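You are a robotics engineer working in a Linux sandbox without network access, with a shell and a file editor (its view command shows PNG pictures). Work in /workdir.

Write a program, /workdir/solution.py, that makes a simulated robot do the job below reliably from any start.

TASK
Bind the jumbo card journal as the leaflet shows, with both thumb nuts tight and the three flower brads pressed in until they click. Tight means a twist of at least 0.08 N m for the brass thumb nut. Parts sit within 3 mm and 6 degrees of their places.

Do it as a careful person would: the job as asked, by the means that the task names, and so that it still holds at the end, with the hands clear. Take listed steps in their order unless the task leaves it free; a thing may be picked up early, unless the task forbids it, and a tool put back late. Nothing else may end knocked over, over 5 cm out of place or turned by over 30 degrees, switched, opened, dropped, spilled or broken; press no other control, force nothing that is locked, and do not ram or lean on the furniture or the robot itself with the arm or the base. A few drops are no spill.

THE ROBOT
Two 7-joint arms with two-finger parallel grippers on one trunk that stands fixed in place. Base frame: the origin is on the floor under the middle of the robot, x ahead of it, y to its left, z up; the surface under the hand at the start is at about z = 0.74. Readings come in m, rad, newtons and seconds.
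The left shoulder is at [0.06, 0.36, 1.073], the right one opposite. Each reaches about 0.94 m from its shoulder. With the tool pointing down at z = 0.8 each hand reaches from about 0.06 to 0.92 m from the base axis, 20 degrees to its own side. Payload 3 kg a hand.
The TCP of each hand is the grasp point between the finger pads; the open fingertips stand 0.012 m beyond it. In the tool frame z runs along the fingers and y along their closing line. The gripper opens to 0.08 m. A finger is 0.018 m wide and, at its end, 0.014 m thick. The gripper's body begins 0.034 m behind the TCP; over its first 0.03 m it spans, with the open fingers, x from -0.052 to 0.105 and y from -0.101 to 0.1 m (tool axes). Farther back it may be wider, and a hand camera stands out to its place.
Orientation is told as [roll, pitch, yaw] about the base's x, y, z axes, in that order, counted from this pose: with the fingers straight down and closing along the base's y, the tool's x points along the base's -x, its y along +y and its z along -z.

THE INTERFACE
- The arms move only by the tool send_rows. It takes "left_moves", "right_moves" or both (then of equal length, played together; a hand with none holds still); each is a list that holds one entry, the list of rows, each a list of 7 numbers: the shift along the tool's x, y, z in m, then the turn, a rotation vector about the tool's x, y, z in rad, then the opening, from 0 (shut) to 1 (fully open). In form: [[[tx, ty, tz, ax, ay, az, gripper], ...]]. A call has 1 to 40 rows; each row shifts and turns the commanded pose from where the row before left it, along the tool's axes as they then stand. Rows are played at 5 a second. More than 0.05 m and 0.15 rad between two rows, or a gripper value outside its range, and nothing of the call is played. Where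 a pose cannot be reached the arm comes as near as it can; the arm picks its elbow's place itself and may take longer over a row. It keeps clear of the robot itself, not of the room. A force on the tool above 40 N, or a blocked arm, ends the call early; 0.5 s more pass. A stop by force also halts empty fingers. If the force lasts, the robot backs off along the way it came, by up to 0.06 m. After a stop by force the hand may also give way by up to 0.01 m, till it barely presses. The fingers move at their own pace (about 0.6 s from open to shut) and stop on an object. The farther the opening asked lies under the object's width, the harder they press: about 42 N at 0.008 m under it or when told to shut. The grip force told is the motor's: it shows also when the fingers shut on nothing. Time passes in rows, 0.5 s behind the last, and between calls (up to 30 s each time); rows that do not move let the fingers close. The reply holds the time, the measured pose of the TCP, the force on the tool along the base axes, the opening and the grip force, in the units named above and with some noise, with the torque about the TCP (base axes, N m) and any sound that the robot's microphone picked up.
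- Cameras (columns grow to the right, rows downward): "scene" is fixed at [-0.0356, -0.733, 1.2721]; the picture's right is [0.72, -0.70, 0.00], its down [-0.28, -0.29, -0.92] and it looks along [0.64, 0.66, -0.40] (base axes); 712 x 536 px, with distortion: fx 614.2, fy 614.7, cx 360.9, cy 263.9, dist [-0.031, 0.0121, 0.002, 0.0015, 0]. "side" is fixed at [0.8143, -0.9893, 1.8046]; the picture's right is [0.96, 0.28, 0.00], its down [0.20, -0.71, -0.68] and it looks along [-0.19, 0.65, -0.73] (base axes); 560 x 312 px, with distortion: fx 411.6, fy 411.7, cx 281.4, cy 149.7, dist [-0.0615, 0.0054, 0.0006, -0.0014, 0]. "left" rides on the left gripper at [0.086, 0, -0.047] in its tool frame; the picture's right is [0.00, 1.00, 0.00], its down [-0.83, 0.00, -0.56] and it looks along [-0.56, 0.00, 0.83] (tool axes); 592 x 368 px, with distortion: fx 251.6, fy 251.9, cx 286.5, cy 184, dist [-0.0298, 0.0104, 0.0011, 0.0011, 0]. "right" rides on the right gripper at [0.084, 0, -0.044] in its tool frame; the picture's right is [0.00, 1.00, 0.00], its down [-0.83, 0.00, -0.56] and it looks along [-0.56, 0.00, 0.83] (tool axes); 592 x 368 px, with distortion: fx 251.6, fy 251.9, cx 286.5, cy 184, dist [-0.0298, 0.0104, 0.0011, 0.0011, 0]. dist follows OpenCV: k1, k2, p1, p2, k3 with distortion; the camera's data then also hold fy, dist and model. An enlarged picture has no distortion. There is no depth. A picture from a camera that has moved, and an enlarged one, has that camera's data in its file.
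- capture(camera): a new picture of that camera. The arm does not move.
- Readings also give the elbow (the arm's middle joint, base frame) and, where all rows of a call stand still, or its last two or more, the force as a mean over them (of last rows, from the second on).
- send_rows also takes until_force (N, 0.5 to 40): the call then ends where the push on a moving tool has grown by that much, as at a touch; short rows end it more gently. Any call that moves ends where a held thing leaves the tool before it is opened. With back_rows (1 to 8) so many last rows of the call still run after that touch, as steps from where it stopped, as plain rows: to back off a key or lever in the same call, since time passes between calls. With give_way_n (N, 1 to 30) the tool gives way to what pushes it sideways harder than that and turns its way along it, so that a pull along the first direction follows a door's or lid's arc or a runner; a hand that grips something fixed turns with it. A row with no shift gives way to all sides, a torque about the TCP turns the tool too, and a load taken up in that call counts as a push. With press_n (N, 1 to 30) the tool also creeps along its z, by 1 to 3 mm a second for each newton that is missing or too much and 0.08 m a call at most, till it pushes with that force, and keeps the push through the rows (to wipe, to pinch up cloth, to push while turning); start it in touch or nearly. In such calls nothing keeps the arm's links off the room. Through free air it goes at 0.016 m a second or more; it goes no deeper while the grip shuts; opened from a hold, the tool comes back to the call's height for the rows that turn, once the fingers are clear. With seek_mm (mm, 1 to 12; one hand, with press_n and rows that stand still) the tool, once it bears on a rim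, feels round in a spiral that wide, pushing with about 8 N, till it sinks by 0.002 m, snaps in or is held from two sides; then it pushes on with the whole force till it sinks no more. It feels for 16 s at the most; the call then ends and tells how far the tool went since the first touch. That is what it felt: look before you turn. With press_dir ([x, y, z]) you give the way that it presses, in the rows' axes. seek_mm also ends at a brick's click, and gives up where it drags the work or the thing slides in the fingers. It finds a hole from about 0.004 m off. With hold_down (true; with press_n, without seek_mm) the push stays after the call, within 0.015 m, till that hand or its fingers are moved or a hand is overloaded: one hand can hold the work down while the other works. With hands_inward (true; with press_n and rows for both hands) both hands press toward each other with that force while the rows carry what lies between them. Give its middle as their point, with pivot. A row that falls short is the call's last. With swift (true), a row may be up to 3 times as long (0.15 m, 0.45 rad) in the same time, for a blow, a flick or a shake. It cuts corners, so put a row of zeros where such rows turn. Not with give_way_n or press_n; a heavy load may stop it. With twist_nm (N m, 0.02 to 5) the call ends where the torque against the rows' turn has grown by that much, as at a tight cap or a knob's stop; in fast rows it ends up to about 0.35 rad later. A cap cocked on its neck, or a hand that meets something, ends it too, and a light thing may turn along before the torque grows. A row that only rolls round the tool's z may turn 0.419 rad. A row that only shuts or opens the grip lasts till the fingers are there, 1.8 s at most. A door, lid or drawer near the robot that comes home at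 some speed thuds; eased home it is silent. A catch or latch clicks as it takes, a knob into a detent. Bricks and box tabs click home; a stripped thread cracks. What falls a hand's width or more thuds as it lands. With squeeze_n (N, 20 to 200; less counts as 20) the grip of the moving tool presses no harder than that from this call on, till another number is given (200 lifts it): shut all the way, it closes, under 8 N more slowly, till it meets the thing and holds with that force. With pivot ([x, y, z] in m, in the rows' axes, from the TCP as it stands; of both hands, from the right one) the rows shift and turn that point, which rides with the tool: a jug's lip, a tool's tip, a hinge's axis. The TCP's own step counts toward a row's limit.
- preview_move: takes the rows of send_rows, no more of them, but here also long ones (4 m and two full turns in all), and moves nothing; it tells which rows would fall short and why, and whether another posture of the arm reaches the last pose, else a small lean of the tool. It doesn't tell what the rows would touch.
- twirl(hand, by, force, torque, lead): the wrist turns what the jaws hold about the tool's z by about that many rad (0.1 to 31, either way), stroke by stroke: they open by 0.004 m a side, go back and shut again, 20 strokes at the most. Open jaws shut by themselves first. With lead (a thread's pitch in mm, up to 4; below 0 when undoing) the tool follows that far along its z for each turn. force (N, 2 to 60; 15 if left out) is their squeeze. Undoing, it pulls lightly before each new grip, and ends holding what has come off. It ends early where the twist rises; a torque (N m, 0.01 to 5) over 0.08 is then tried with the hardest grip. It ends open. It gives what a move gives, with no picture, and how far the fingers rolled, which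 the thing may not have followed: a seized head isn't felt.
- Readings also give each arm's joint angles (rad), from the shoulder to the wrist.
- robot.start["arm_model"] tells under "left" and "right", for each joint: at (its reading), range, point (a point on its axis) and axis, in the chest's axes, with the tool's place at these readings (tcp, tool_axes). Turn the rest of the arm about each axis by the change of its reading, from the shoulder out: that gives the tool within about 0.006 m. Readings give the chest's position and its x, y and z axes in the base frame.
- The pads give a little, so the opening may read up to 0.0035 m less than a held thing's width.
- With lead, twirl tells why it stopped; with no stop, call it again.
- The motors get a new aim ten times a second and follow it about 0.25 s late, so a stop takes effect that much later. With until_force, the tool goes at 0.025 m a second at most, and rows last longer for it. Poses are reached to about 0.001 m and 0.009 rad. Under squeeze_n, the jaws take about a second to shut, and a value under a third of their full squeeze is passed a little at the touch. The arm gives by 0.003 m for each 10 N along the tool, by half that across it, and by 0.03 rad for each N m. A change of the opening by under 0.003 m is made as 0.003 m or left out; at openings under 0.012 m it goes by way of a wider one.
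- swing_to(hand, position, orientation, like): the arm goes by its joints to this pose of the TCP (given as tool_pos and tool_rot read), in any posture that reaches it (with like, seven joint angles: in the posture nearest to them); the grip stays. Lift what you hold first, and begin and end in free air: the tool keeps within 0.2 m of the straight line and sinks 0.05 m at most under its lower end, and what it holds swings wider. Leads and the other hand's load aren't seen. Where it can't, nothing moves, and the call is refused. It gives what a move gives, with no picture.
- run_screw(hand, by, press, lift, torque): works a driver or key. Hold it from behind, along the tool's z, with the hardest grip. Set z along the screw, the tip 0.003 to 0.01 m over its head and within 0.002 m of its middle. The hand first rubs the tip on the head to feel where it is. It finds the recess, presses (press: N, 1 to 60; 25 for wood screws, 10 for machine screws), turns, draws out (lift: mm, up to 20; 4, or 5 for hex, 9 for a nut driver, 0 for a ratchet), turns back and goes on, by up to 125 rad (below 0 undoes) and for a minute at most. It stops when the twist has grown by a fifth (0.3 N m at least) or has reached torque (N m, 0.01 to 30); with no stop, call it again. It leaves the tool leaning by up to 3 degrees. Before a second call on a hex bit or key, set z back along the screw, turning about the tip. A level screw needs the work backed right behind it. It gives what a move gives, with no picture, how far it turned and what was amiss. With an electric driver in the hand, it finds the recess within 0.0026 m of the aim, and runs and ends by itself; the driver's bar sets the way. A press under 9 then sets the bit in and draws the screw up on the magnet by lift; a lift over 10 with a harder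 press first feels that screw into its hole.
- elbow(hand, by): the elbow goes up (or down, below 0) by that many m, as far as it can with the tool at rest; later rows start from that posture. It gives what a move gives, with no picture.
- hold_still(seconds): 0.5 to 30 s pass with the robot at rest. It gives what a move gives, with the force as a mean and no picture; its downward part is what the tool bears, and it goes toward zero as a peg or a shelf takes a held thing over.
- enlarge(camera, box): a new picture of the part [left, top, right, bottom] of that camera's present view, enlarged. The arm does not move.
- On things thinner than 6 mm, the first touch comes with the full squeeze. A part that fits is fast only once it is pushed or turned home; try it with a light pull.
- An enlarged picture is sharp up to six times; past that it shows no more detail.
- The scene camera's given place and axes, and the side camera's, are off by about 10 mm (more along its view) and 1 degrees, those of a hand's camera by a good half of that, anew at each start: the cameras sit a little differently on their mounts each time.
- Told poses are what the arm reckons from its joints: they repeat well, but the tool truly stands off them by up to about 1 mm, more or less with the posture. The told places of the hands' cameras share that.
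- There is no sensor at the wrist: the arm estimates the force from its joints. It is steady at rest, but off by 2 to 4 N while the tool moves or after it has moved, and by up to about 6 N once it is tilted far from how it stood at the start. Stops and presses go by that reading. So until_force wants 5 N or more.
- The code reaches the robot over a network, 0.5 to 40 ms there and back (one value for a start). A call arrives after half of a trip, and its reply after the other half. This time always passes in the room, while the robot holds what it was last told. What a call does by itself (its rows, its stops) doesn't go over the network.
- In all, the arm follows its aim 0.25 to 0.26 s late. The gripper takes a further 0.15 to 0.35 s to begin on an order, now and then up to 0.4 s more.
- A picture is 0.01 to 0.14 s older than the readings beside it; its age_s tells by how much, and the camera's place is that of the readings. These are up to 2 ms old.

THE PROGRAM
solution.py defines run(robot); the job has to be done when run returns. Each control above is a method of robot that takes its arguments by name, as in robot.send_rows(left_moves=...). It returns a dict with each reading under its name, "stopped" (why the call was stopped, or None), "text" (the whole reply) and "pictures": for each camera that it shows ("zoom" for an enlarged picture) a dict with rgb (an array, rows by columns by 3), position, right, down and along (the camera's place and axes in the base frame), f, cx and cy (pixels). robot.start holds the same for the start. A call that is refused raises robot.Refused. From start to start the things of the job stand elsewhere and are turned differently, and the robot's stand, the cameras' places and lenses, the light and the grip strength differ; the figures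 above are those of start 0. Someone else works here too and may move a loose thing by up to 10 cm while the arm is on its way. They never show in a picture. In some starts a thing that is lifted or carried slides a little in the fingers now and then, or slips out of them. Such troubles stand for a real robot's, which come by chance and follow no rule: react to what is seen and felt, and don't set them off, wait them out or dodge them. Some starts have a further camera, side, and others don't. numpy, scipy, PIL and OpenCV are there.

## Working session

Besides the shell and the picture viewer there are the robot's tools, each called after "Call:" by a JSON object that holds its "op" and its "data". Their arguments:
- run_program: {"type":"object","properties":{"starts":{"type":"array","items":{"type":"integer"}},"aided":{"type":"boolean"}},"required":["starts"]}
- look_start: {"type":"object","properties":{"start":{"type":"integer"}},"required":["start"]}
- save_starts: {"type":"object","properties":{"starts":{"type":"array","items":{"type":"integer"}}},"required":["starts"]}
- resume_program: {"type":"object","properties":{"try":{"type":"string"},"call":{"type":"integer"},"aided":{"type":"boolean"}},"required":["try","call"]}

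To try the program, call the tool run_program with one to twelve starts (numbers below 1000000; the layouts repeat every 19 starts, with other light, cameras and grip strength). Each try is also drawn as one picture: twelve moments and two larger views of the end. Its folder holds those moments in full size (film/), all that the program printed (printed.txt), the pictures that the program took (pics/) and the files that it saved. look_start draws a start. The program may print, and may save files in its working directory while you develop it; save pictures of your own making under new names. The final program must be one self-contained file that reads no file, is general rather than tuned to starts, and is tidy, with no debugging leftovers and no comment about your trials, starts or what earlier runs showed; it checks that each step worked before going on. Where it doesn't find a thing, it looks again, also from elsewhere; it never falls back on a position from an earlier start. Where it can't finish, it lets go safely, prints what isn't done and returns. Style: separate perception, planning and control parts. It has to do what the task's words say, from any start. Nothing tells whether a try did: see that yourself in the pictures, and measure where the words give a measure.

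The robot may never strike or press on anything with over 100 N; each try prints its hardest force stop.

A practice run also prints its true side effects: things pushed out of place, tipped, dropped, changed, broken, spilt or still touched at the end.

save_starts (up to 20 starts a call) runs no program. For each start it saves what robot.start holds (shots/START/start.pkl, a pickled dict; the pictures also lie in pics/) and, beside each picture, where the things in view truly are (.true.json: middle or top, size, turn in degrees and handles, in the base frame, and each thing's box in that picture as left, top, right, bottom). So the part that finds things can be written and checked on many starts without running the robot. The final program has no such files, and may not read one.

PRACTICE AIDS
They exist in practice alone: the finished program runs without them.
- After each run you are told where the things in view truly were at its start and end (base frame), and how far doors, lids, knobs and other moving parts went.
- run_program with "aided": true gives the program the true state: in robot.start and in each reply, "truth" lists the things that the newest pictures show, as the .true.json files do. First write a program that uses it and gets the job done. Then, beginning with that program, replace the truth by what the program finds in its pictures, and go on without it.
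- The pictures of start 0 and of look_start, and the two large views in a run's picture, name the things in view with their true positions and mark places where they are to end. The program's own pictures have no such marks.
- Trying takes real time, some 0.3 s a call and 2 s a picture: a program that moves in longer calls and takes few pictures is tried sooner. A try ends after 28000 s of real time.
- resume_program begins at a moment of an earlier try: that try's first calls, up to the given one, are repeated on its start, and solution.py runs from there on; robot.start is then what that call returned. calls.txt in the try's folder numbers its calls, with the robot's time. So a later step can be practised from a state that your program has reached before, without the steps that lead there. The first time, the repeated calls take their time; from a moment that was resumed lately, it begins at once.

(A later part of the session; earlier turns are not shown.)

```bash
cd /workdir && cat src/00_head.py src/10_geometry.py src/15_kit.py
```

```text
"""Bind the jumbo card journal: stack beads and pages on the posts, fit the cover, the nuts and the brads."""

from collections import Counter, namedtuple
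from contextlib import suppress
from dataclasses import dataclass
from functools import cached_property, lru_cache
from itertools import product

import cv2
import numpy as np
from scipy.spatial.transform import Rotation

# ----------------------------------------------------------------------------
# Dimensions of the robot and of the kit (metres, radians)
# ----------------------------------------------------------------------------

MM = 1e-3
DEG = np.pi / 180
UP = np.array([0.0, 0.0, 1.0])
TABLE_Z = 0.74

TOOL_DOWN = np.diag([-1.0, 1.0, -1.0])
SHOULDER = np.array([0.06, 0.36, 1.073])
FULL_GAP = 0.08
FINGERTIP = 0.012
CAMERA_PLACE = np.array([85.8, 0.0, -47.5]) * MM
CAMERA_TILT = 0.5977
# Outline of a finger pad as the hand camera sees it: tool x, depth behind the gripping face, tool z.
PAD_OUTLINE = MM * np.array([
    (9.27, 7.8, -6.32), (9.16, 9.32, -6.04), (9.01, 9.39, 8.05), (7.5, 8.25, 10.7), (7.03, 0, 10.88),
    (5.0, 0, 11.7), (2.42, 0, 11.82), (-0.5, 1.3, 11.93), (-2.2, 0, 11.84), (-5.42, 0, 11.57),
    (-7.92, 0, 9.79), (-8.7, 0, 5.5), (-8.3, 1.39, 3.0), (-8.55, 0, 0.8), (-8.43, 0, -5.66), (-8.38, 8.23, -5.92)])


# ----------------------------------------------------------------------------
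# Geometry
# ----------------------------------------------------------------------------

def unit(v):
    v = np.asarray(v, float)
    return v / np.maximum(np.linalg.norm(v, axis=-1, keepdims=True), 1e-12)


def wrap(angle):
    return (angle + np.pi) % (2 * np.pi) - np.pi


def angle_between(a, b):
    return float(np.arccos(np.clip(unit(a) @ unit(b), -1, 1)))


def turn(rotvec):
    return cv2.Rodrigues(np.asarray(rotvec, float))[0]


def frame_about(axis):
    """A rotation matrix whose third column is the axis."""
    z = unit(axis)
    x = unit(np.cross([0, 1, 0] if abs(z[1]) < 0.9 else [1, 0, 0], z))
    return np.column_stack([x, np.cross(z, x), z])


class Pose:
    """A rigid transform; calling it maps points, @ chains it."""

    def __init__(self, R=np.eye(3), t=(0, 0, 0)):
        self.R = np.array(R, float)
        self.t = np.array(t, float)

    def __call__(self, points):
        return np.asarray(points, float) @ self.R.T + self.t

    def __matmul__(self, other):
        return Pose(self.R @ other.R, self(other.t))

    def inv(self):
        return Pose(self.R.T, -self.t @ self.R)

    def shifted(self, by):
        return Pose(self.R, self.t + by)

    def raised(self, by):
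        return self.shifted(by * UP)

    def at_height(self, z):
        return self.raised(z - self.t[2])

    def turned(self, rotvec, about):
        R = turn(rotvec)
        return Pose(R @ self.R, about + R @ (self.t - about))

    @property
    def axis(self):
        return self.R[:, 2]

    @property
    def yaw(self):
        return float(np.arctan2(self.R[1, 0], self.R[0, 0]))


def flat_pose(position, yaw=0.0):
    return Pose(turn(yaw * UP), position)


def tool_pose(position, roll=0.0, pitch=0.0, yaw=0.0):
    return Pose(Rotation.from_euler("xyz", [roll, pitch, yaw]).as_matrix() @ TOOL_DOWN, position)


def tool_angles(pose):
    """Roll, pitch and yaw of a tool pose, as the robot tells them."""
    R = pose.R @ TOOL_DOWN
    return np.array([np.arctan2(R[2, 1], R[2, 2]), -np.arcsin(np.clip(R[2, 0], -1, 1)), np.arctan2(R[1, 0], R[0, 0])])


def rotation_between(a, b):
    """The rotation vector, in the axes of pose a, that turns it like pose b."""
    return Rotation.from_matrix(a.R.T @ b.R).as_rotvec()


def separation(a, b):
    """How far apart two poses are; a radian counts as a tenth of a metre."""
    return np.linalg.norm(a.t - b.t) + 0.07 * np.linalg.norm(a.R - b.R)


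def grid_points(*axes):
    return np.stack(np.meshgrid(*axes, indexing="ij"), -1).reshape(-1, len(axes))


@dataclass
class Solid:
    """A box, or a drum about its own z, given by the pose of its middle and its half sizes."""

    pose: Pose
    half: np.ndarray
    round: bool = False

    def moved(self, pose):
        return Solid(pose @ self.pose, self.half, self.round)

    @cached_property
    def bounds(self):
        reach = np.abs(self.pose.R) @ self.half
        return self.pose.t - reach, self.pose.t + reach

    def local(self, points):
        return (points - self.pose.t) @ self.pose.R

    def distance(self, points):
        q = self.local(points)
        beyond = np.abs(q) - self.half
        if self.round:
            beyond = np.stack([np.hypot(q[..., 0], q[..., 1]) - self.half[0], beyond[..., 2]], -1)
        return np.linalg.norm(np.maximum(beyond, 0), axis=-1) + np.minimum(beyond.max(-1), 0)

    def hides(self, eye, points, grown=-0.03 * MM):
        """Whether the solid lies between the eye and each point."""
        origin, half = self.local(eye), self.half + grown
        d = self.local(points) - origin
        d = np.where(np.abs(d) < 1e-9, 1e-9, d)
        a, b = (-half - origin) / d, (half - origin) / d
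        enter, leave = np.minimum(a, b).max(-1), np.maximum(a, b).min(-1)
        if self.round:
            square = (d[..., :2] ** 2).sum(-1)
            nearest = -(d[..., :2] @ origin[:2]) / square
            chord = np.sqrt(np.maximum(nearest ** 2 - (origin[:2] @ origin[:2] - half[0] ** 2) / square, 0))
            enter, leave = np.maximum(enter, nearest - chord), np.minimum(leave, nearest + chord)
        return (enter < leave) & (enter < 1) & (leave > 0)

    def surface(self, spacing):
        """Points spread over the solid's surface."""
        cube = grid_points(*[np.linspace(-1, 1, int(np.ceil(2 * size / spacing)) + 1) for size in self.half])
        cube = cube[np.abs(cube).max(1) == 1]
        if self.round:
            cube[:, :2] = unit(cube[:, :2]) * np.abs(cube[:, :2]).max(1, keepdims=True)
        return self.pose(cube * self.half)


def box(low, high):
    """A box between two corners given in millimetres."""
    low, high = MM * np.array(low, float), MM * np.array(high, float)
    return Solid(Pose(t=(low + high) / 2), np.abs(high - low) / 2)


def drum(radius, low, high, x=0, y=0):
    """An upright cylinder given in millimetres."""
    return Solid(Pose(t=MM * np.array([x, y, (low + high) / 2])), MM * np.array([radius, radius, (high - low) / 2]), True)


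def clearance(solids, points, enough):
    """The least distance from the solids of each group of points (the last but one axis), up to enough."""
    every = points.reshape(-1, 3)
    low, high = every.min(0) - enough, every.max(0) + enough
    least = np.full(points.shape[:-2], enough)
    for solid in solids:
        if (solid.bounds[0] < high).all() and (solid.bounds[1] > low).all():
            least = np.minimum(least, solid.distance(points).min(-1))
    return least


def in_sight(solids, eye, points, grown=-0.03 * MM):
    seen = np.ones(np.shape(points)[:-1], bool)
    for solid in solids:
        seen &= ~solid.hides(eye, points, grown)
    return seen


# An outline is an array of rows: x, y, z of a point on an edge, then the edge's direction.

def line_edge(a, b, count, margin=0.1):
    a, b = np.asarray(a, float), np.asarray(b, float)
    share = np.linspace(margin, 1 - margin, count)[:, None]
    return np.hstack([a + share * (b - a), np.tile(unit(b - a), (count, 1))])


def circle_edge(centre, radius, count):
    a = (np.arange(count) + 0.5) * 2 * np.pi / count
    cos, sin, zero = np.cos(a), np.sin(a), np.zeros(count)
    return np.column_stack([centre[0] + radius * cos, centre[1] + radius * sin, centre[2] + zero, -sin, cos, zero])


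def rectangle_edge(x0, x1, y0, y1, z, count):
    """The outline of a level rectangle given in millimetres."""
    corners = MM * np.array([(x0, y0, z), (x1, y0, z), (x1, y1, z), (x0, y1, z)])
    return np.vstack([line_edge(a, b, count) for a, b in zip(corners, np.roll(corners, -1, axis=0))])


def flank_edge(solid, eye, count):
    """The two lines along which the eye sees the sides of an upright drum end."""
    x, y, _ = solid.local(eye)
    radius, _, height = solid.half
    angles = np.arctan2(y, x) + np.array([-1, 1]) * np.arccos(radius / max(np.hypot(x, y), radius))
    sides = solid.pose.t + radius * np.column_stack([np.cos(angles), np.sin(angles), (0, 0)])
    return np.vstack([line_edge(side - height * UP, side + height * UP, count, 0.15) for side in sides])


def placed_outline(pose, outline):
    return np.hstack([pose(outline[:, :3]), outline[:, 3:] @ pose.R.T])


# ----------------------------------------------------------------------------
# Models of the hand and of the kit (sizes in millimetres)
# ----------------------------------------------------------------------------

def finger_solids(gap):
    segments = (((-9, 0, -6), (9, 14.5, 12)), ((-10, 8, -14), (10, 21, -6)), ((-10.5, 11, -36), (10.5, 27, -14)))
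    return [box(*(np.array(segment) + (0, gap / MM / 2, 0)) * (1, side, 1)) for segment in segments for side in (-1, 1)]


@lru_cache(maxsize=None)
def finger_points(gap):
    """Points on the fingers, close together round the tips."""
    rim = np.vstack([np.linspace(a, b, int(np.linalg.norm((b - a)[::2]) / (2.5 * MM)) + 1, endpoint=False)
                     for a, b in zip(PAD_OUTLINE[1:14], PAD_OUTLINE[2:15])]) * (1, 0, 1)
    tips = [(rim + (0, gap / 2 + depth * MM, 0)) * (1, side, 1) for depth in (0, 5, 10, 14.5) for side in (-1, 1)]
    return np.vstack(tips + [solid.surface(8 * MM) for solid in finger_solids(gap)[2:]])


PALM_POINTS = np.vstack([box(low, high).surface(spacing * MM) for low, high, spacing in (
    ((-20, -100, -34), (20, 100, -34), 8), ((-31, -102, -110), (31, 102, -50), 30), ((-52, -16, -80), (-30, 16, -46), 12),
    ((40, -30, -49), (96, 30, -49), 10), ((100, -30, -90), (112, 30, -70), 15), ((-50, -50, -250), (50, 50, -130), 50))])


class Round:
    """A turned part. Its z points up once it is fitted; its origin is the middle of the first drum, the one to grip."""

    def __init__(self, drums, rings, brass):
        self.solids = [drum(*sizes) for sizes in drums]
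        self.rings = np.vstack([circle_edge((0, 0, z * MM), radius * MM, int(12 + 3 * radius)) for radius, z in rings])
        self.reversible = len(drums) == 1
        self.handle = self.solids[0]
        self.radius, _, self.half_height = self.handle.half
        self.foot = -min(low for _, low, _ in drums) * MM
        self.points = np.vstack([solid.surface(4 * MM) for solid in self.solids])
        self.skin = self.handle.surface(2.6 * MM)
        self.brass = np.full(len(self.skin), brass)

    def jaw_lines(self, pose, along):
        """Lines (direction, middle, width) along which the jaws can close; along is a level direction to include."""
        level = unit(np.cross(UP if abs(pose.axis[2]) < np.cos(4 * DEG) else along, pose.axis))
        return [(turn(pose.axis * spin) @ level, pose.t, 2 * self.radius) for spin in np.arange(0, 360, 15) * DEG]

    def silhouette(self, eye):
        return [flank_edge(solid, eye, int(1.6 * solid.half[2] / MM)) for solid in self.solids]

    def outline(self, eye):
        outline = np.vstack([self.rings] + self.silhouette(eye))
        return outline[in_sight(self.solids, eye, outline[:, :3])]


class Brad(Round):
    """A brass head with a rounded upper edge and a flower on top, on a pin."""

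    def __init__(self):
        super().__init__([(7.95, -3, 3), (1.46, -9, -3)], [(7.95, -3), (6.77, 4.2)], True)
        self.brass = (self.skin[:, 2] < self.half_height) | (np.hypot(*self.skin.T[:2]) > 7 * MM)

    def silhouette(self, eye):
        edge = circle_edge((0, 0, self.half_height), 6.75 * MM, 36)
        outward, sight = unit(edge[:, :3] * (1, 1, 0)), eye - edge[:, :3]
        slope = np.arctan(-(outward * sight).sum(1) / sight[:, 2])
        edge[:, :3] += 1.2 * MM * (np.cos(slope)[:, None] * outward + np.sin(slope)[:, None] * UP)
        return super().silhouette(eye) + [edge[slope > 0]]


class Card:
    """A page or a cover. Its origin is the middle of its upper face, its y points to the spine."""

    reversible = False

    def __init__(self, length, width, thickness, block, panel, holes, posts=()):
        x, y = length / 2, width / 2
        self.foot = thickness * MM
        self.sheet = box((-x, -y, -thickness), (x, y, 0))
        self.handle = box((block[0], block[2], 0), (block[1], block[3], 8.4))
        self.posts = [drum(2.45, 0, POST_HEIGHT / MM - 1.8, *post[:2] / MM) for post in posts]
        self.solids = [self.sheet, self.handle] + self.posts
        self.marks = np.vstack([rectangle_edge(-x, x, -y, y, 0, 16), rectangle_edge(*panel, 0, 14),
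                                rectangle_edge(*block, 8.4, 7)]
                               + [circle_edge(centre, radius * MM, 16) for centre, radius in holes])
        self.points = np.vstack([self.sheet.surface(10 * MM), self.handle.surface(10 * MM)])

    def jaw_lines(self, pose, _along):
        return [(sign * pose.R[:, k], pose(self.handle.pose.t) + aside * pose.R[:, 1 - k], 2 * self.handle.half[k])
                for k, sign, aside in product((0, 1), (-1, 1), (0, -0.01, 0.01))]

    def outline(self, eye):
        outline = np.vstack([self.marks] + [flank_edge(post, eye, 12) for post in self.posts])
        return outline[in_sight(self.solids[1:], eye, outline[:, :3])]


class Post:
    """The threaded end of a binding post. Its origin is the middle of its tip."""

    solids = [drum(2.49, -11, -1.8), drum(2.38, -35, -12)]

    def outline(self, eye):
        outline = np.vstack([circle_edge((0, 0, 0), 1.5 * MM, 14), circle_edge((0, 0, -1.8 * MM), 2.49 * MM, 20)]
                            + [flank_edge(solid, eye, 12) for solid in self.solids])
        return outline[(outline[:, 2] != -1.8 * MM) | (outline[:, :2] @ eye[:2] < 0)]


class Hole:
    """The rim of a hole for a brad."""

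    @staticmethod
    def outline(_eye):
        return circle_edge((0, 0, 0), 2.1 * MM, 28)


POST_HEIGHT = 63.4 * MM
BEAD_HEIGHT = 9 * MM
THREAD_LENGTH = 8 * MM
THREAD_PITCH = 0.8 * MM
POSTS = MM * np.array([(36, 42.5, 0), (-36, 42.5, 0)])
BRAD_HOLES = MM * np.array([(-41, 13.9, 0), (-41, -11.1, 0), (-41, -36.1, 0)])

BEAD = Round([(7.47, -4.47, 4.47)], [(7.47, 4.47), (7.47, -4.47), (3.05, 4.47), (3.05, -4.47)], False)
NUT = Round([(10.2, -3.7, 3.7), (6.43, -6.85, -3.7), (9.0, 3.7, 5.3)],
            [(10.2, 3.7), (10.2, -3.7), (9.0, 5.3), (6.43, -6.85), (2.8, -6.85)], True)
BRAD, POST, HOLE = Brad(), Post(), Hole()
PAGE = Card(124, 104, 1.5, (-15, 15, -20, 10), (-48.15, 44.25, -39.7, 28.05), [(post, 3.35) for post in POSTS])
COVER = Card(130, 108, 2.4, (-15, 15, -28, 12), (-26.6, 56, -46.2, 25),
             [(post, 3.1) for post in POSTS] + [(hole, 2.1) for hole in BRAD_HOLES])
BACK_COVER = Card(130, 108, 2.4, (-15, 15, -20, 10), (-26.6, 56, -46.2, 25), [], POSTS)

# The work board has its origin in the middle of its upper face, under the jig.
BOARD_Z = TABLE_Z + 0.01
BOARD = box((-150, -370, -10), (150, 370, 0))
TABLE = box((-405, -600, -60), (390, 600, -10))
HOLDER = box((-127, -358, 0), (-103, -238, 10))
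COVER_REST = box((7, -204, 0), (137, -96, 8))
LEAFLET = box((0, -211, -5), (150, 211, 330)).moved(Pose(turn((0, 31 * DEG, 0)), (0.173, 0, -0.006)))
BRACKETS = [box(np.multiply(low, (sx, sy, 1)), (73.5 * sx, 62.5 * sy, 5))
            for low in ((41.5, 54.5, 0), (65.5, 30.5, 0)) for sx in (-1, 1) for sy in (-1, 1)]
FIXTURES = [TABLE, BOARD, HOLDER, COVER_REST, LEAFLET] + BRACKETS

SHAPES = {"brown bead": BEAD, "white bead": BEAD, "nut": NUT, "brad": BRAD, "front cover": COVER,
          "green page": PAGE, "pink page": PAGE, "yellow page": PAGE, "blue page": PAGE}
LAYERS = (("brown bead", "green page"), ("white bead", "pink page"), ("brown bead", "yellow page"),
          ("white bead", "blue page"), ("brown bead", "front cover"))
# Hues as log(red / green) and log(blue / green), against the grey of the table.
CARD_HUES = {"green page": (-0.22, -0.45), "pink page": (0.36, 0.11), "yellow page": (0.17, -0.78),
             "blue page": (-0.22, 0.29), "front cover": (-0.6, 0.06)}


@dataclass(eq=False)
class Part:
    kind: str
    pose: Pose

    @property
    def shape(self):
        return SHAPES[self.kind]

    @property
    def solids(self):
        return [solid.moved(self.pose) for solid in self.shape.solids]
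```

```bash
cd /workdir && cat src/20_views.py src/22_survey.py src/24_parts.py
```

```text
# ----------------------------------------------------------------------------
# Perception: pictures and model fitting
# ----------------------------------------------------------------------------

def nominal_mount():
    sin, cos = np.sin(CAMERA_TILT), np.cos(CAMERA_TILT)
    return Pose(np.array([[0, 1, 0], [-cos, 0, -sin], [-sin, 0, cos]]).T, CAMERA_PLACE)


class View:
    """An undistorted picture from a hand camera, with the poses of the tool and of the camera."""

    def __init__(self, picture, tool, mount, gap):
        self.rgb = np.ascontiguousarray(picture["rgb"][..., :3])
        self.smooth = cv2.GaussianBlur(self.rgb.astype(np.float32), (0, 0), 0.9)
        self.f = float(picture["f"])
        self.centre = np.array([picture["cx"], picture["cy"]], float)
        self.tool, self.camera = tool, tool @ mount
        self.fingers = [solid.moved(tool) for solid in finger_solids(gap)]

    @property
    def eye(self):
        return self.camera.t

    def project(self, points):
        q = (np.asarray(points, float) - self.eye) @ self.camera.R
        return self.centre + self.f * q[..., :2] / np.maximum(q[..., 2:], 1e-3)

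    def rays(self, pixels):
        x = (np.asarray(pixels, float) - self.centre) / self.f
        return unit(np.concatenate([x, np.ones_like(x[..., :1])], -1) @ self.camera.R.T)

    def on_plane(self, pixels, z):
        rays = self.rays(pixels)
        return self.eye + rays * (z - self.eye[2]) / np.minimum(rays[..., 2:], -1e-3)

    def scale_at(self, point):
        """Pixels per metre at that point."""
        return self.f / max((point - self.eye) @ self.camera.axis, 1e-3)

    def in_frame(self, pixels, margin=2):
        size = np.array(self.rgb.shape[1::-1])
        return np.all((pixels >= margin) & (pixels <= size - 1 - margin), axis=-1)

    def shows(self, points, margin=2):
        """Whether each point is in the picture and not behind a finger."""
        return self.in_frame(self.project(points), margin) & in_sight(self.fingers, self.eye, points, 0.3 * MM)

    def sample(self, pixels, method=cv2.INTER_LINEAR):
        pixels = np.asarray(pixels, np.float32)
        table = pixels if pixels.ndim == 3 else pixels.reshape(1, -1, 2)
        colours = cv2.remap(self.smooth, table, None, method, borderMode=cv2.BORDER_REPLICATE)
        return colours.reshape(pixels.shape[:-1] + (3,))

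    def colours(self, points):
        return self.sample(self.project(points))

    def project_outline(self, outline):
        """Pixels of an outline's points and the normals of its edges in the picture."""
        pixels = self.project(outline[:, :3])
        along = unit(self.project(outline[:, :3] + 1e-4 * outline[:, 3:6]) - pixels)
        return pixels, np.column_stack([along[:, 1], -along[:, 0]])


def find_edges(view, pixels, normals, reach):
    """Offset along each normal of the best colour edge within reach (pixels), and its contrast."""
    step = 0.5 if reach < 8 else 1.0
    steps = np.arange(-np.ceil(reach) - 2, np.ceil(reach) + 2.01, step)
    profile = np.sqrt(np.maximum(view.sample(pixels[:, None] + steps[:, None] * normals[:, None], cv2.INTER_CUBIC), 0) + 30)
    span = int(round(1 / step))
    slope = np.linalg.norm(profile[:, 2 * span:] - profile[:, :-2 * span], axis=-1)
    steps = steps[span + 1:-span - 1]
    before, here, after = slope[:, :-2], slope[:, 1:-1], slope[:, 2:]
    merit = np.where((here >= before) & (here >= after), np.sqrt(here) * (1 - 0.45 * (steps / (reach + 1)) ** 2), 0)
    rows, best = np.arange(len(pixels)), merit.argmax(1)
    b, h, a = before[rows, best], here[rows, best], after[rows, best]
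    offset = steps[best] + step * np.clip(0.5 * (b - a) / np.minimum(b - 2 * h + a, -1e-6), -1, 1)
    return offset, np.where(merit[rows, best] > 0, h, 0)


def visible_outline(view, shape, pose, blockers=()):
    """The part of a shape's outline, in the base frame, that the view should show."""
    outline = placed_outline(pose, shape.outline(pose.inv()(view.eye)))
    return outline[view.shows(outline[:, :3], 4) & in_sight(blockers, view.eye, outline[:, :3], -0.7 * MM)]


Fit = namedtuple("Fit", "pose support count")
GOOD_SUPPORT = 0.7


def refine(views, shape, pose, reach, spread, blockers=(), slack=0.25 * MM):
    """Move a shape until its outline lies on the edges in the views.

    reach is how far from the outline edges are sought at first. spread tells how far the pose is expected to shift
    along and to turn about the base axes, slack how far each view may be off by itself.
    The result's support is the share of the outline that ends on an edge.
    """
    stiffness = np.diag(1 / np.r_[spread, np.full(2 * len(views), slack + 1e-6)] ** 2)
    moved = np.zeros(len(stiffness))
    hits = count = 0
    for reach in np.r_[reach, np.geomspace(reach, 0.25 * MM, 6), 0.25 * MM]:
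        normal_matrix, gradient = stiffness.copy(), -stiffness @ moved
        hits = count = 0
        for index, view in enumerate(views):
            outline = visible_outline(view, shape, pose, blockers)
            if len(outline) == 0:
                continue
            unknowns = np.r_[0:6, 6 + 2 * index, 7 + 2 * index]
            pixels, normals = view.project_outline(outline)
            scale = view.scale_at(outline[:, :3].mean(0))
            reach_px = max(2.5, reach * scale)
            offset, contrast = find_edges(view, pixels + scale * moved[unknowns[6:]], normals, reach_px)
            q = (outline[:, :3] - view.eye) @ view.camera.R
            slope = np.column_stack([normals, -(normals * q[:, :2]).sum(1) / q[:, 2]]) * (view.f / q[:, 2:])
            slope = slope @ view.camera.R.T
            jacobian = np.hstack([slope, np.cross(outline[:, :3] - pose.t, slope), scale * normals])
            clear = np.clip((contrast - 0.15) / 0.35, 0, 1)
            weight = 0.3 * clear / (1 + (offset / (0.35 * reach_px)) ** 2) ** 2
            normal_matrix[np.ix_(unknowns, unknowns)] += jacobian.T @ (jacobian * weight[:, None])
            gradient[unknowns] += jacobian.T @ (weight * offset)
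            hits += (clear * (np.abs(offset) < max(1.2, 0.25 * MM * scale))).sum()
            count += len(offset)
        step = np.linalg.solve(normal_matrix, gradient)
        moved += step
        pose = Pose(turn(step[3:6]) @ pose.R, pose.t + step[:3])
    return Fit(pose, hits / max(count, 1), count)


def pad_corners(side):
    return PAD_OUTLINE * [1, side, 1] + [0, side * FULL_GAP / 2, 0]


class OpenPads:
    """The edges of the open finger pads that the hand's own camera sees."""

    @staticmethod
    def outline(_eye):
        edges = ((1, 16), (3, 10), (5, 2), (8, 3), (9, 3), (10, 6), (11, 3), (13, 9), (14, 10), (15, 10))
        return np.vstack([line_edge(corners[i], corners[(i + 1) % len(corners)], count, 0.15)
                          for corners in (pad_corners(-1), pad_corners(1)) for i, count in edges])


class PadView(View):
    """A picture of one open finger, taken as if the camera sat exactly on its mount."""

    def __init__(self, picture, side):
        super().__init__(picture, Pose(), nominal_mount(), FULL_GAP)
        self.side, self.fingers = side, []

    def pad_ray(self):
        """The ray to the middle of the dark pad, and how well its silhouette matched."""
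        corners = pad_corners(self.side)
        middle = self.project(corners.mean(0))
        darkness = cv2.resize(-np.sqrt(self.smooth.max(-1)), None, fx=0.25, fy=0.25, interpolation=cv2.INTER_AREA)
        darkness = cv2.copyMakeBorder(darkness, 45, 45, 45, 45, cv2.BORDER_REPLICATE)
        found = []
        for size in (0.82, 0.9, 1.0, 1.1, 1.22):
            shape = np.zeros((91, 91), np.float32)
            cv2.fillPoly(shape, [np.int32(16 * (45 + size * (self.project(corners) - middle) / 4))], 1, shift=4)
            _, match, _, place = cv2.minMaxLoc(cv2.matchTemplate(darkness, shape, cv2.TM_CCOEFF_NORMED))
            found.append((match, place))
        match, place = max(found)
        return self.rays(4 * np.array(place) + 1.5), match


def calibrate_mount(views):
    """The camera's true pose in the tool frame, from pictures of the hand's own open fingers."""
    lhs, rhs = np.zeros((3, 3)), np.zeros(3)
    for side in (-1, 1):
        ray, _ = max((view.pad_ray() for view in views if view.side == side), key=lambda found: found[1])
        across = np.eye(3) - np.outer(ray, ray)
        lhs += across
        rhs += across @ (CAMERA_PLACE - pad_corners(side).mean(0))

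    fit = refine(views, OpenPads(), Pose(t=np.linalg.solve(lhs, rhs)), 1.6 * MM, [0.01] * 3 + [0.008] * 3, slack=0)
    return fit._replace(pose=fit.pose.inv() @ nominal_mount())


# ----------------------------------------------------------------------------
# Perception: the whole table from above
# ----------------------------------------------------------------------------

PLAN_CORNER = np.array([0.26, -0.70])
PLAN_SIZE = (800, 1400)
PLAN_Z = BOARD_Z + 0.002
OVERHEAD = np.array([0.6, 0.0, 3.0])
DIRECTIONS = 8


def plan_cells(points):
    """Row and column of points in the plan, which has a cell for each square millimetre of the table."""
    return (np.asarray(points)[..., :2] - PLAN_CORNER) / MM


def plan_point(cell, z=PLAN_Z):
    return np.r_[PLAN_CORNER + MM * np.asarray(cell), z]


def peak(image):
    return np.array(np.unravel_index(np.argmax(image), image.shape))


def edge_maps(colours, full_contrast):
    """For each direction of the normal, counted from the columns' axis, how clear an edge each pixel shows (0 to 1)."""
    across, down = (cv2.Scharr(colours, cv2.CV_32F, dx, 1 - dx) / 16 for dx in (1, 0))
    xx, xy, yy = (np.einsum("ijk,ijk->ij", a, b) for a, b in ((across, across), (across, down), (down, down)))
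    clear = np.clip(1.25 * np.sqrt(xx + yy) / full_contrast - 0.25, 0, 1) / (xx + yy + 1e-9) ** 4
    normals = np.float32([(np.cos(a), np.sin(a)) for a in np.arange(DIRECTIONS) * np.pi / DIRECTIONS])
    return np.array([clear * np.square(np.square(c * c * xx + 2 * c * s * xy + s * s * yy)) for c, s in normals])


def widened(maps, width):
    return np.array([cv2.dilate(layer, cv2.getStructuringElement(cv2.MORPH_ELLIPSE, (width, width))) for layer in maps])


def direction_of(normals):
    return np.round(np.arctan2(normals[:, 1], normals[:, 0]) * DIRECTIONS / np.pi).astype(int) % DIRECTIONS


def shifted_matches(maps, cells, normals, reach):
    """How well edges (cells as row and column, normals as column and row) match the maps, for each shift within reach."""
    windows = np.lib.stride_tricks.sliding_window_view(maps, (2 * reach + 1,) * 2, axis=(1, 2))
    rows, columns = np.clip(np.round(cells).astype(int) - reach, 0, np.array(windows.shape[1:3]) - 1).T
    return windows[direction_of(normals), rows, columns].mean(0)


def rectified(views):
    """Log colours of the plan against the table's grey, from views that share an eye, and which cells they show."""
    cells = np.float32([(300, 500), (300, 900), (600, 500), (600, 900)])
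    total, weights = np.zeros(PLAN_SIZE + (3,), np.float32), np.zeros(PLAN_SIZE, np.float32)
    for view in views:
        usable = np.pad(np.ones(np.subtract(view.rgb.shape[:2], 2), np.uint8), 1)
        for finger in view.fingers:
            cv2.fillConvexPoly(usable, cv2.convexHull(np.int32(view.project(finger.surface(1.0)))), 0)
        feather = np.clip(cv2.distanceTransform(usable, cv2.DIST_L1, 3) - 2, 0, 40)
        warp = cv2.getPerspectiveTransform(np.float32(view.project([plan_point(cell) for cell in cells])), cells[:, ::-1].copy())
        weight = cv2.warpPerspective(feather, warp, PLAN_SIZE[::-1])
        total += weight[..., None] * cv2.warpPerspective(np.log(view.smooth + 8), warp, PLAN_SIZE[::-1])
        weights += weight
    colours, shown = total / np.maximum(weights, 1e-6)[..., None], weights > 0
    samples = colours[::4, ::4][shown[::4, ::4]]
    warmth = samples[:, 0] - samples[:, 2]
    return colours - np.median(samples[np.abs(warmth - np.percentile(warmth, 25)) < 0.08], axis=0), shown


def roundness(maps):
    """For each cell, how fully it is enclosed by edges at the distance of a small part's rim."""
    maps = widened(maps, 3)
    angles = np.arange(2 * DIRECTIONS) * np.pi / DIRECTIONS
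    rings = [sum(np.roll(maps[k % DIRECTIONS], (-round(radius * np.sin(a)), -round(radius * np.cos(a))), (0, 1))
                 for k, a in enumerate(angles)) for radius in (6, 7.5, 9, 11)]
    return cv2.GaussianBlur(np.max(rings, axis=0) / len(angles), (0, 0), 0.7)


class Plan:
    """The table from above, put together from groups of views; each cell comes from the eye most nearly over it."""

    def __init__(self, groups):
        self.views = [view for views in groups for view in views]
        self.colours = np.zeros(PLAN_SIZE + (3,), np.float32)
        self.edges = np.zeros((DIRECTIONS,) + PLAN_SIZE, np.float32)
        self.roundness = np.zeros(PLAN_SIZE, np.float32)
        self.eyes = np.full(PLAN_SIZE + (3,), OVERHEAD, np.float32)
        nearest = np.full(PLAN_SIZE, np.inf)
        rows, columns = np.indices(PLAN_SIZE, sparse=True)
        for views in groups:
            colours, shown = rectified(views)
            row, column = plan_cells(views[0].eye)
            distance = np.hypot(rows - row, columns - column)
            taken = (distance < nearest) & (cv2.erode(np.uint8(shown), np.ones((25, 25))) > 0)
            edges = edge_maps(colours, 0.22)
            np.copyto(nearest, distance, where=taken)
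            np.copyto(self.colours, colours, where=taken[..., None])
            np.copyto(self.eyes, views[0].eye, where=taken[..., None])
            np.copyto(self.edges, edges, where=taken)
            np.copyto(self.roundness, roundness(edges), where=taken)
        self.edges = widened(self.edges, 3)

    def views_of(self, points):
        return [view for view in self.views if view.in_frame(view.project(points)).any()]

    def at_height(self, point, z):
        """Where a thing that the plan shows at this point is, if it is at height z."""
        eye = self.eyes[tuple(np.clip(np.int32(plan_cells(point)), 0, np.subtract(PLAN_SIZE, 1)))]
        return eye + (point - eye) * (z - eye[2]) / (point[2] - eye[2])

    def match(self, outline, centre, yaws, reach):
        """The level pose, near the centre, in which an outline best matches the plan's edges."""
        found = []
        for yaw in yaws:
            placed = placed_outline(flat_pose(centre, yaw), outline)
            matches = shifted_matches(self.edges, plan_cells(placed), placed[:, 3:5] * (1, -1), reach)
            found.append((matches.max(), flat_pose(centre + MM * np.r_[peak(matches) - reach, 0], yaw)))
        return max(found, key=lambda item: item[0])[1]

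    def find_board(self):
        warmth = np.clip((self.colours[::4, ::4, 0] - self.colours[::4, ::4, 2] - 0.2) / 0.1, -1, 1)
        found = []
        for yaw in np.arange(-60, 61, 3) * DEG:
            template = np.zeros((211, 211), np.float32)
            corners = BOARD.moved(flat_pose((0, 0, 0), yaw)).surface(1.0)
            cv2.fillConvexPoly(template, cv2.convexHull(np.int32(105.5 + corners[:, 1::-1] / (4 * MM))), 1)
            cover = cv2.filter2D(warmth, -1, template, borderType=cv2.BORDER_CONSTANT)
            found.append((cover.max(), yaw, plan_point(4 * peak(cover), BOARD_Z)))
        _, yaw, centre = max(found, key=lambda item: item[0])
        outline = np.vstack([rectangle_edge(-150, 150, -370, 370, 0, 60), rectangle_edge(-73.5, 73.5, -62.5, 62.5, 0, 30)])
        return self.match(outline, centre, yaw + np.arange(-4, 4.1, 0.2) * DEG, 25)

    def find_card(self, kind, hiding):
        """The fit of a page or of the front cover; what lies under the hiding solids is left out."""
        shape = SHAPES[kind]
        hue = self.colours[::4, ::4, ::2] - self.colours[::4, ::4, 1:2]
        alike = np.float32(np.linalg.norm(hue - CARD_HUES[kind], axis=-1) < 0.4 * np.linalg.norm(CARD_HUES[kind]))
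        cells = np.argwhere(alike)
        points = np.column_stack([PLAN_CORNER + 4 * MM * cells, np.full(len(cells), BOARD_Z)])
        alike[tuple(cells.T)] = in_sight(hiding, OVERHEAD, points, 0.01)
        share = cv2.GaussianBlur(alike, (0, 0), 10)
        fits = []
        for _ in range(3):
            cell = peak(share)
            cv2.circle(share, (int(cell[1]), int(cell[0])), 15, 0, -1)
            pose = self.match(shape.marks[shape.marks[:, 2] == 0], plan_point(4 * cell), np.arange(0, 360, 2) * DEG, 45)
            views = self.views_of(pose(shape.points))
            for z in PLAN_Z + MM * np.array([0, 8, -10, -5]):
                fit = Fit(Pose(pose.R, self.at_height(pose.t, z)), 0, 0)
                for reach in (5 * MM, 3 * MM):
                    fit = refine(views, shape, fit.pose, reach, [0.01] * 3 + [0.15] * 3, slack=MM)
                if fit.support > 0.8:
                    return fit
                fits.append(fit)
        return max(fits, key=lambda fit: fit.support)

    def find_spots(self, solids):
        """Places on the solids that look like small parts, each with its roundness."""
        rest, spots = self.roundness.copy(), []
        heights = np.arange(0.83, TABLE_Z, -MM)
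        while rest.max() > 0.5:
            cell = peak(rest)
            ray = np.array([self.at_height(plan_point(cell), z) for z in heights])
            landed = clearance(solids, ray[:, None] - 7 * MM * UP, MM) <= 0
            if landed.any():
                spots.append((ray[np.argmax(landed)], float(rest.max())))
            cv2.circle(rest, (int(cell[1]), int(cell[0])), 13, 0, -1)
        return spots


# ----------------------------------------------------------------------------
# Perception: small parts from close by
# ----------------------------------------------------------------------------

PATCH_SCALE = 1.5 / MM
PATCH_HALF = 60


def spread_axes(spacing):
    """Directions all over the sphere, straight up first."""
    return [turn(azimuth * UP) @ (np.sin(tilt), 0, np.cos(tilt))
            for tilt in np.linspace(0, np.pi, round(np.pi / spacing) + 1)
            for azimuth in np.linspace(0, 2 * np.pi, max(round(2 * np.pi * np.sin(tilt) / spacing), 1), endpoint=False)]


class Patch:
    """The edges that a view shows round a point, at a coarse scale, for trying a shape at many shifts at once."""

    def __init__(self, view, centre, shifts):
        self.view, self.middle = view, view.project(centre)
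        self.zoom = PATCH_SCALE / view.scale_at(centre)
        pixels = self.middle + (np.indices((2 * PATCH_HALF + 1,) * 2).T - PATCH_HALF) / self.zoom
        blurred = cv2.GaussianBlur(view.smooth, (0, 0), 0.4 / self.zoom)
        colours = cv2.remap(blurred, np.float32(pixels), None, cv2.INTER_LINEAR, borderMode=cv2.BORDER_REPLICATE)
        edges = edge_maps(np.log(colours + 15), 0.3)
        self.edges = 0.5 * (edges + widened(edges, 3))
        cells = np.round((view.project(centre + shifts) - self.middle) * self.zoom).astype(int)
        self.reach = min(np.abs(cells).max(), PATCH_HALF - 20)
        self.columns, self.rows = (np.clip(cells, -self.reach, self.reach) + self.reach).T

    def matches(self, shape, pose):
        """The number of outline points that lie on edges at each shift, and the number tried."""
        outline = placed_outline(pose, shape.outline(pose.inv()(self.view.eye)))
        pixels, normals = self.view.project_outline(outline)
        cells = ((pixels - self.middle) * self.zoom + PATCH_HALF)[:, ::-1]
        return len(cells) * shifted_matches(self.edges, cells, normals, self.reach)[self.rows, self.columns], len(cells)


def skin_colours(view, shape, pose):
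    """The colours on the visible surface of a turned part, and whether each should be brass."""
    seen = in_sight(shape.solids, pose.inv()(view.eye), shape.skin) & view.shows(pose(shape.skin))
    return view.colours(pose(0.9 * shape.skin))[seen], shape.brass[seen]


def colour_mismatch(views, shape, pose):
    """The share of the surface, glare aside, that is brass where it should not be or the other way round."""
    colours, expected = map(np.concatenate, zip(*(skin_colours(view, shape, pose) for view in views)))
    brass = colours[:, 1] + 8 > 2.15 * (colours[:, 2] + 8)
    return ((brass != expected) & (colours[:, 1] < 245)).sum() / max(len(colours), 1)


def search_round(patches, shape, centre, shifts, axes, blockers, keep):
    """The best fit of a turned part among the given directions of its axis and shifts from the centre."""
    views = [patch.view for patch in patches]
    rough = []
    for axis in axes:
        pose = Pose(frame_about(axis), centre)
        hits, counts = zip(*(patch.matches(shape, pose) for patch in patches))
        share = sum(hits) / sum(counts)
        rough.append(Fit(pose.shifted(shifts[share.argmax()]), share.max(), sum(counts)))

    def judged(fits):
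        fits = [fit._replace(support=fit.support - 0.5 * colour_mismatch(views, shape, fit.pose)) for fit in fits]
        return sorted(fits, key=lambda fit: -fit.support)

    rough = judged(sorted(rough, key=lambda fit: -fit.support)[:4 * keep])[:keep]
    return judged([refine(views, shape, fit.pose, 1.5 * MM, [0.002] * 3 + [0.2] * 3, blockers, 0.5 * MM) for fit in rough])[0]


def kind_of(views, shape, pose):
    if shape is not BEAD:
        return "nut" if shape is NUT else "brad"
    brightness = np.concatenate([skin_colours(view, shape, pose)[0][:, 1] / np.median(view.smooth[::8, ::8, 1]) for view in views])
    return "white bead" if np.percentile(brightness, 65) > 0.85 else "brown bead"


def recognise(views, centre, blockers):
    """The bead, nut or brad that the views show near the centre, if any."""
    shifts = MM * grid_points(np.arange(-11, 12), np.arange(-11, 12), np.arange(-12, 13))
    patches = [Patch(view, centre, shifts) for view in views]
    found = []
    for axes, keep, convincing in (([UP], 1, 0.85), (spread_axes(18 * DEG), 5, GOOD_SUPPORT)):
        for shape in (BEAD, BRAD, NUT):
            tried = [axis for axis in axes if axis[2] > -0.01 or not shape.reversible]
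            fit = search_round(patches, shape, centre, shifts, tried, blockers, keep)
            found.append((fit.support * min(fit.count / (30 * len(views)), 1), shape, fit.pose))
        support, shape, pose = max(found, key=lambda item: item[0])
        if support > convincing:
            return Part(kind_of(views, shape, pose), pose)
    return None
```

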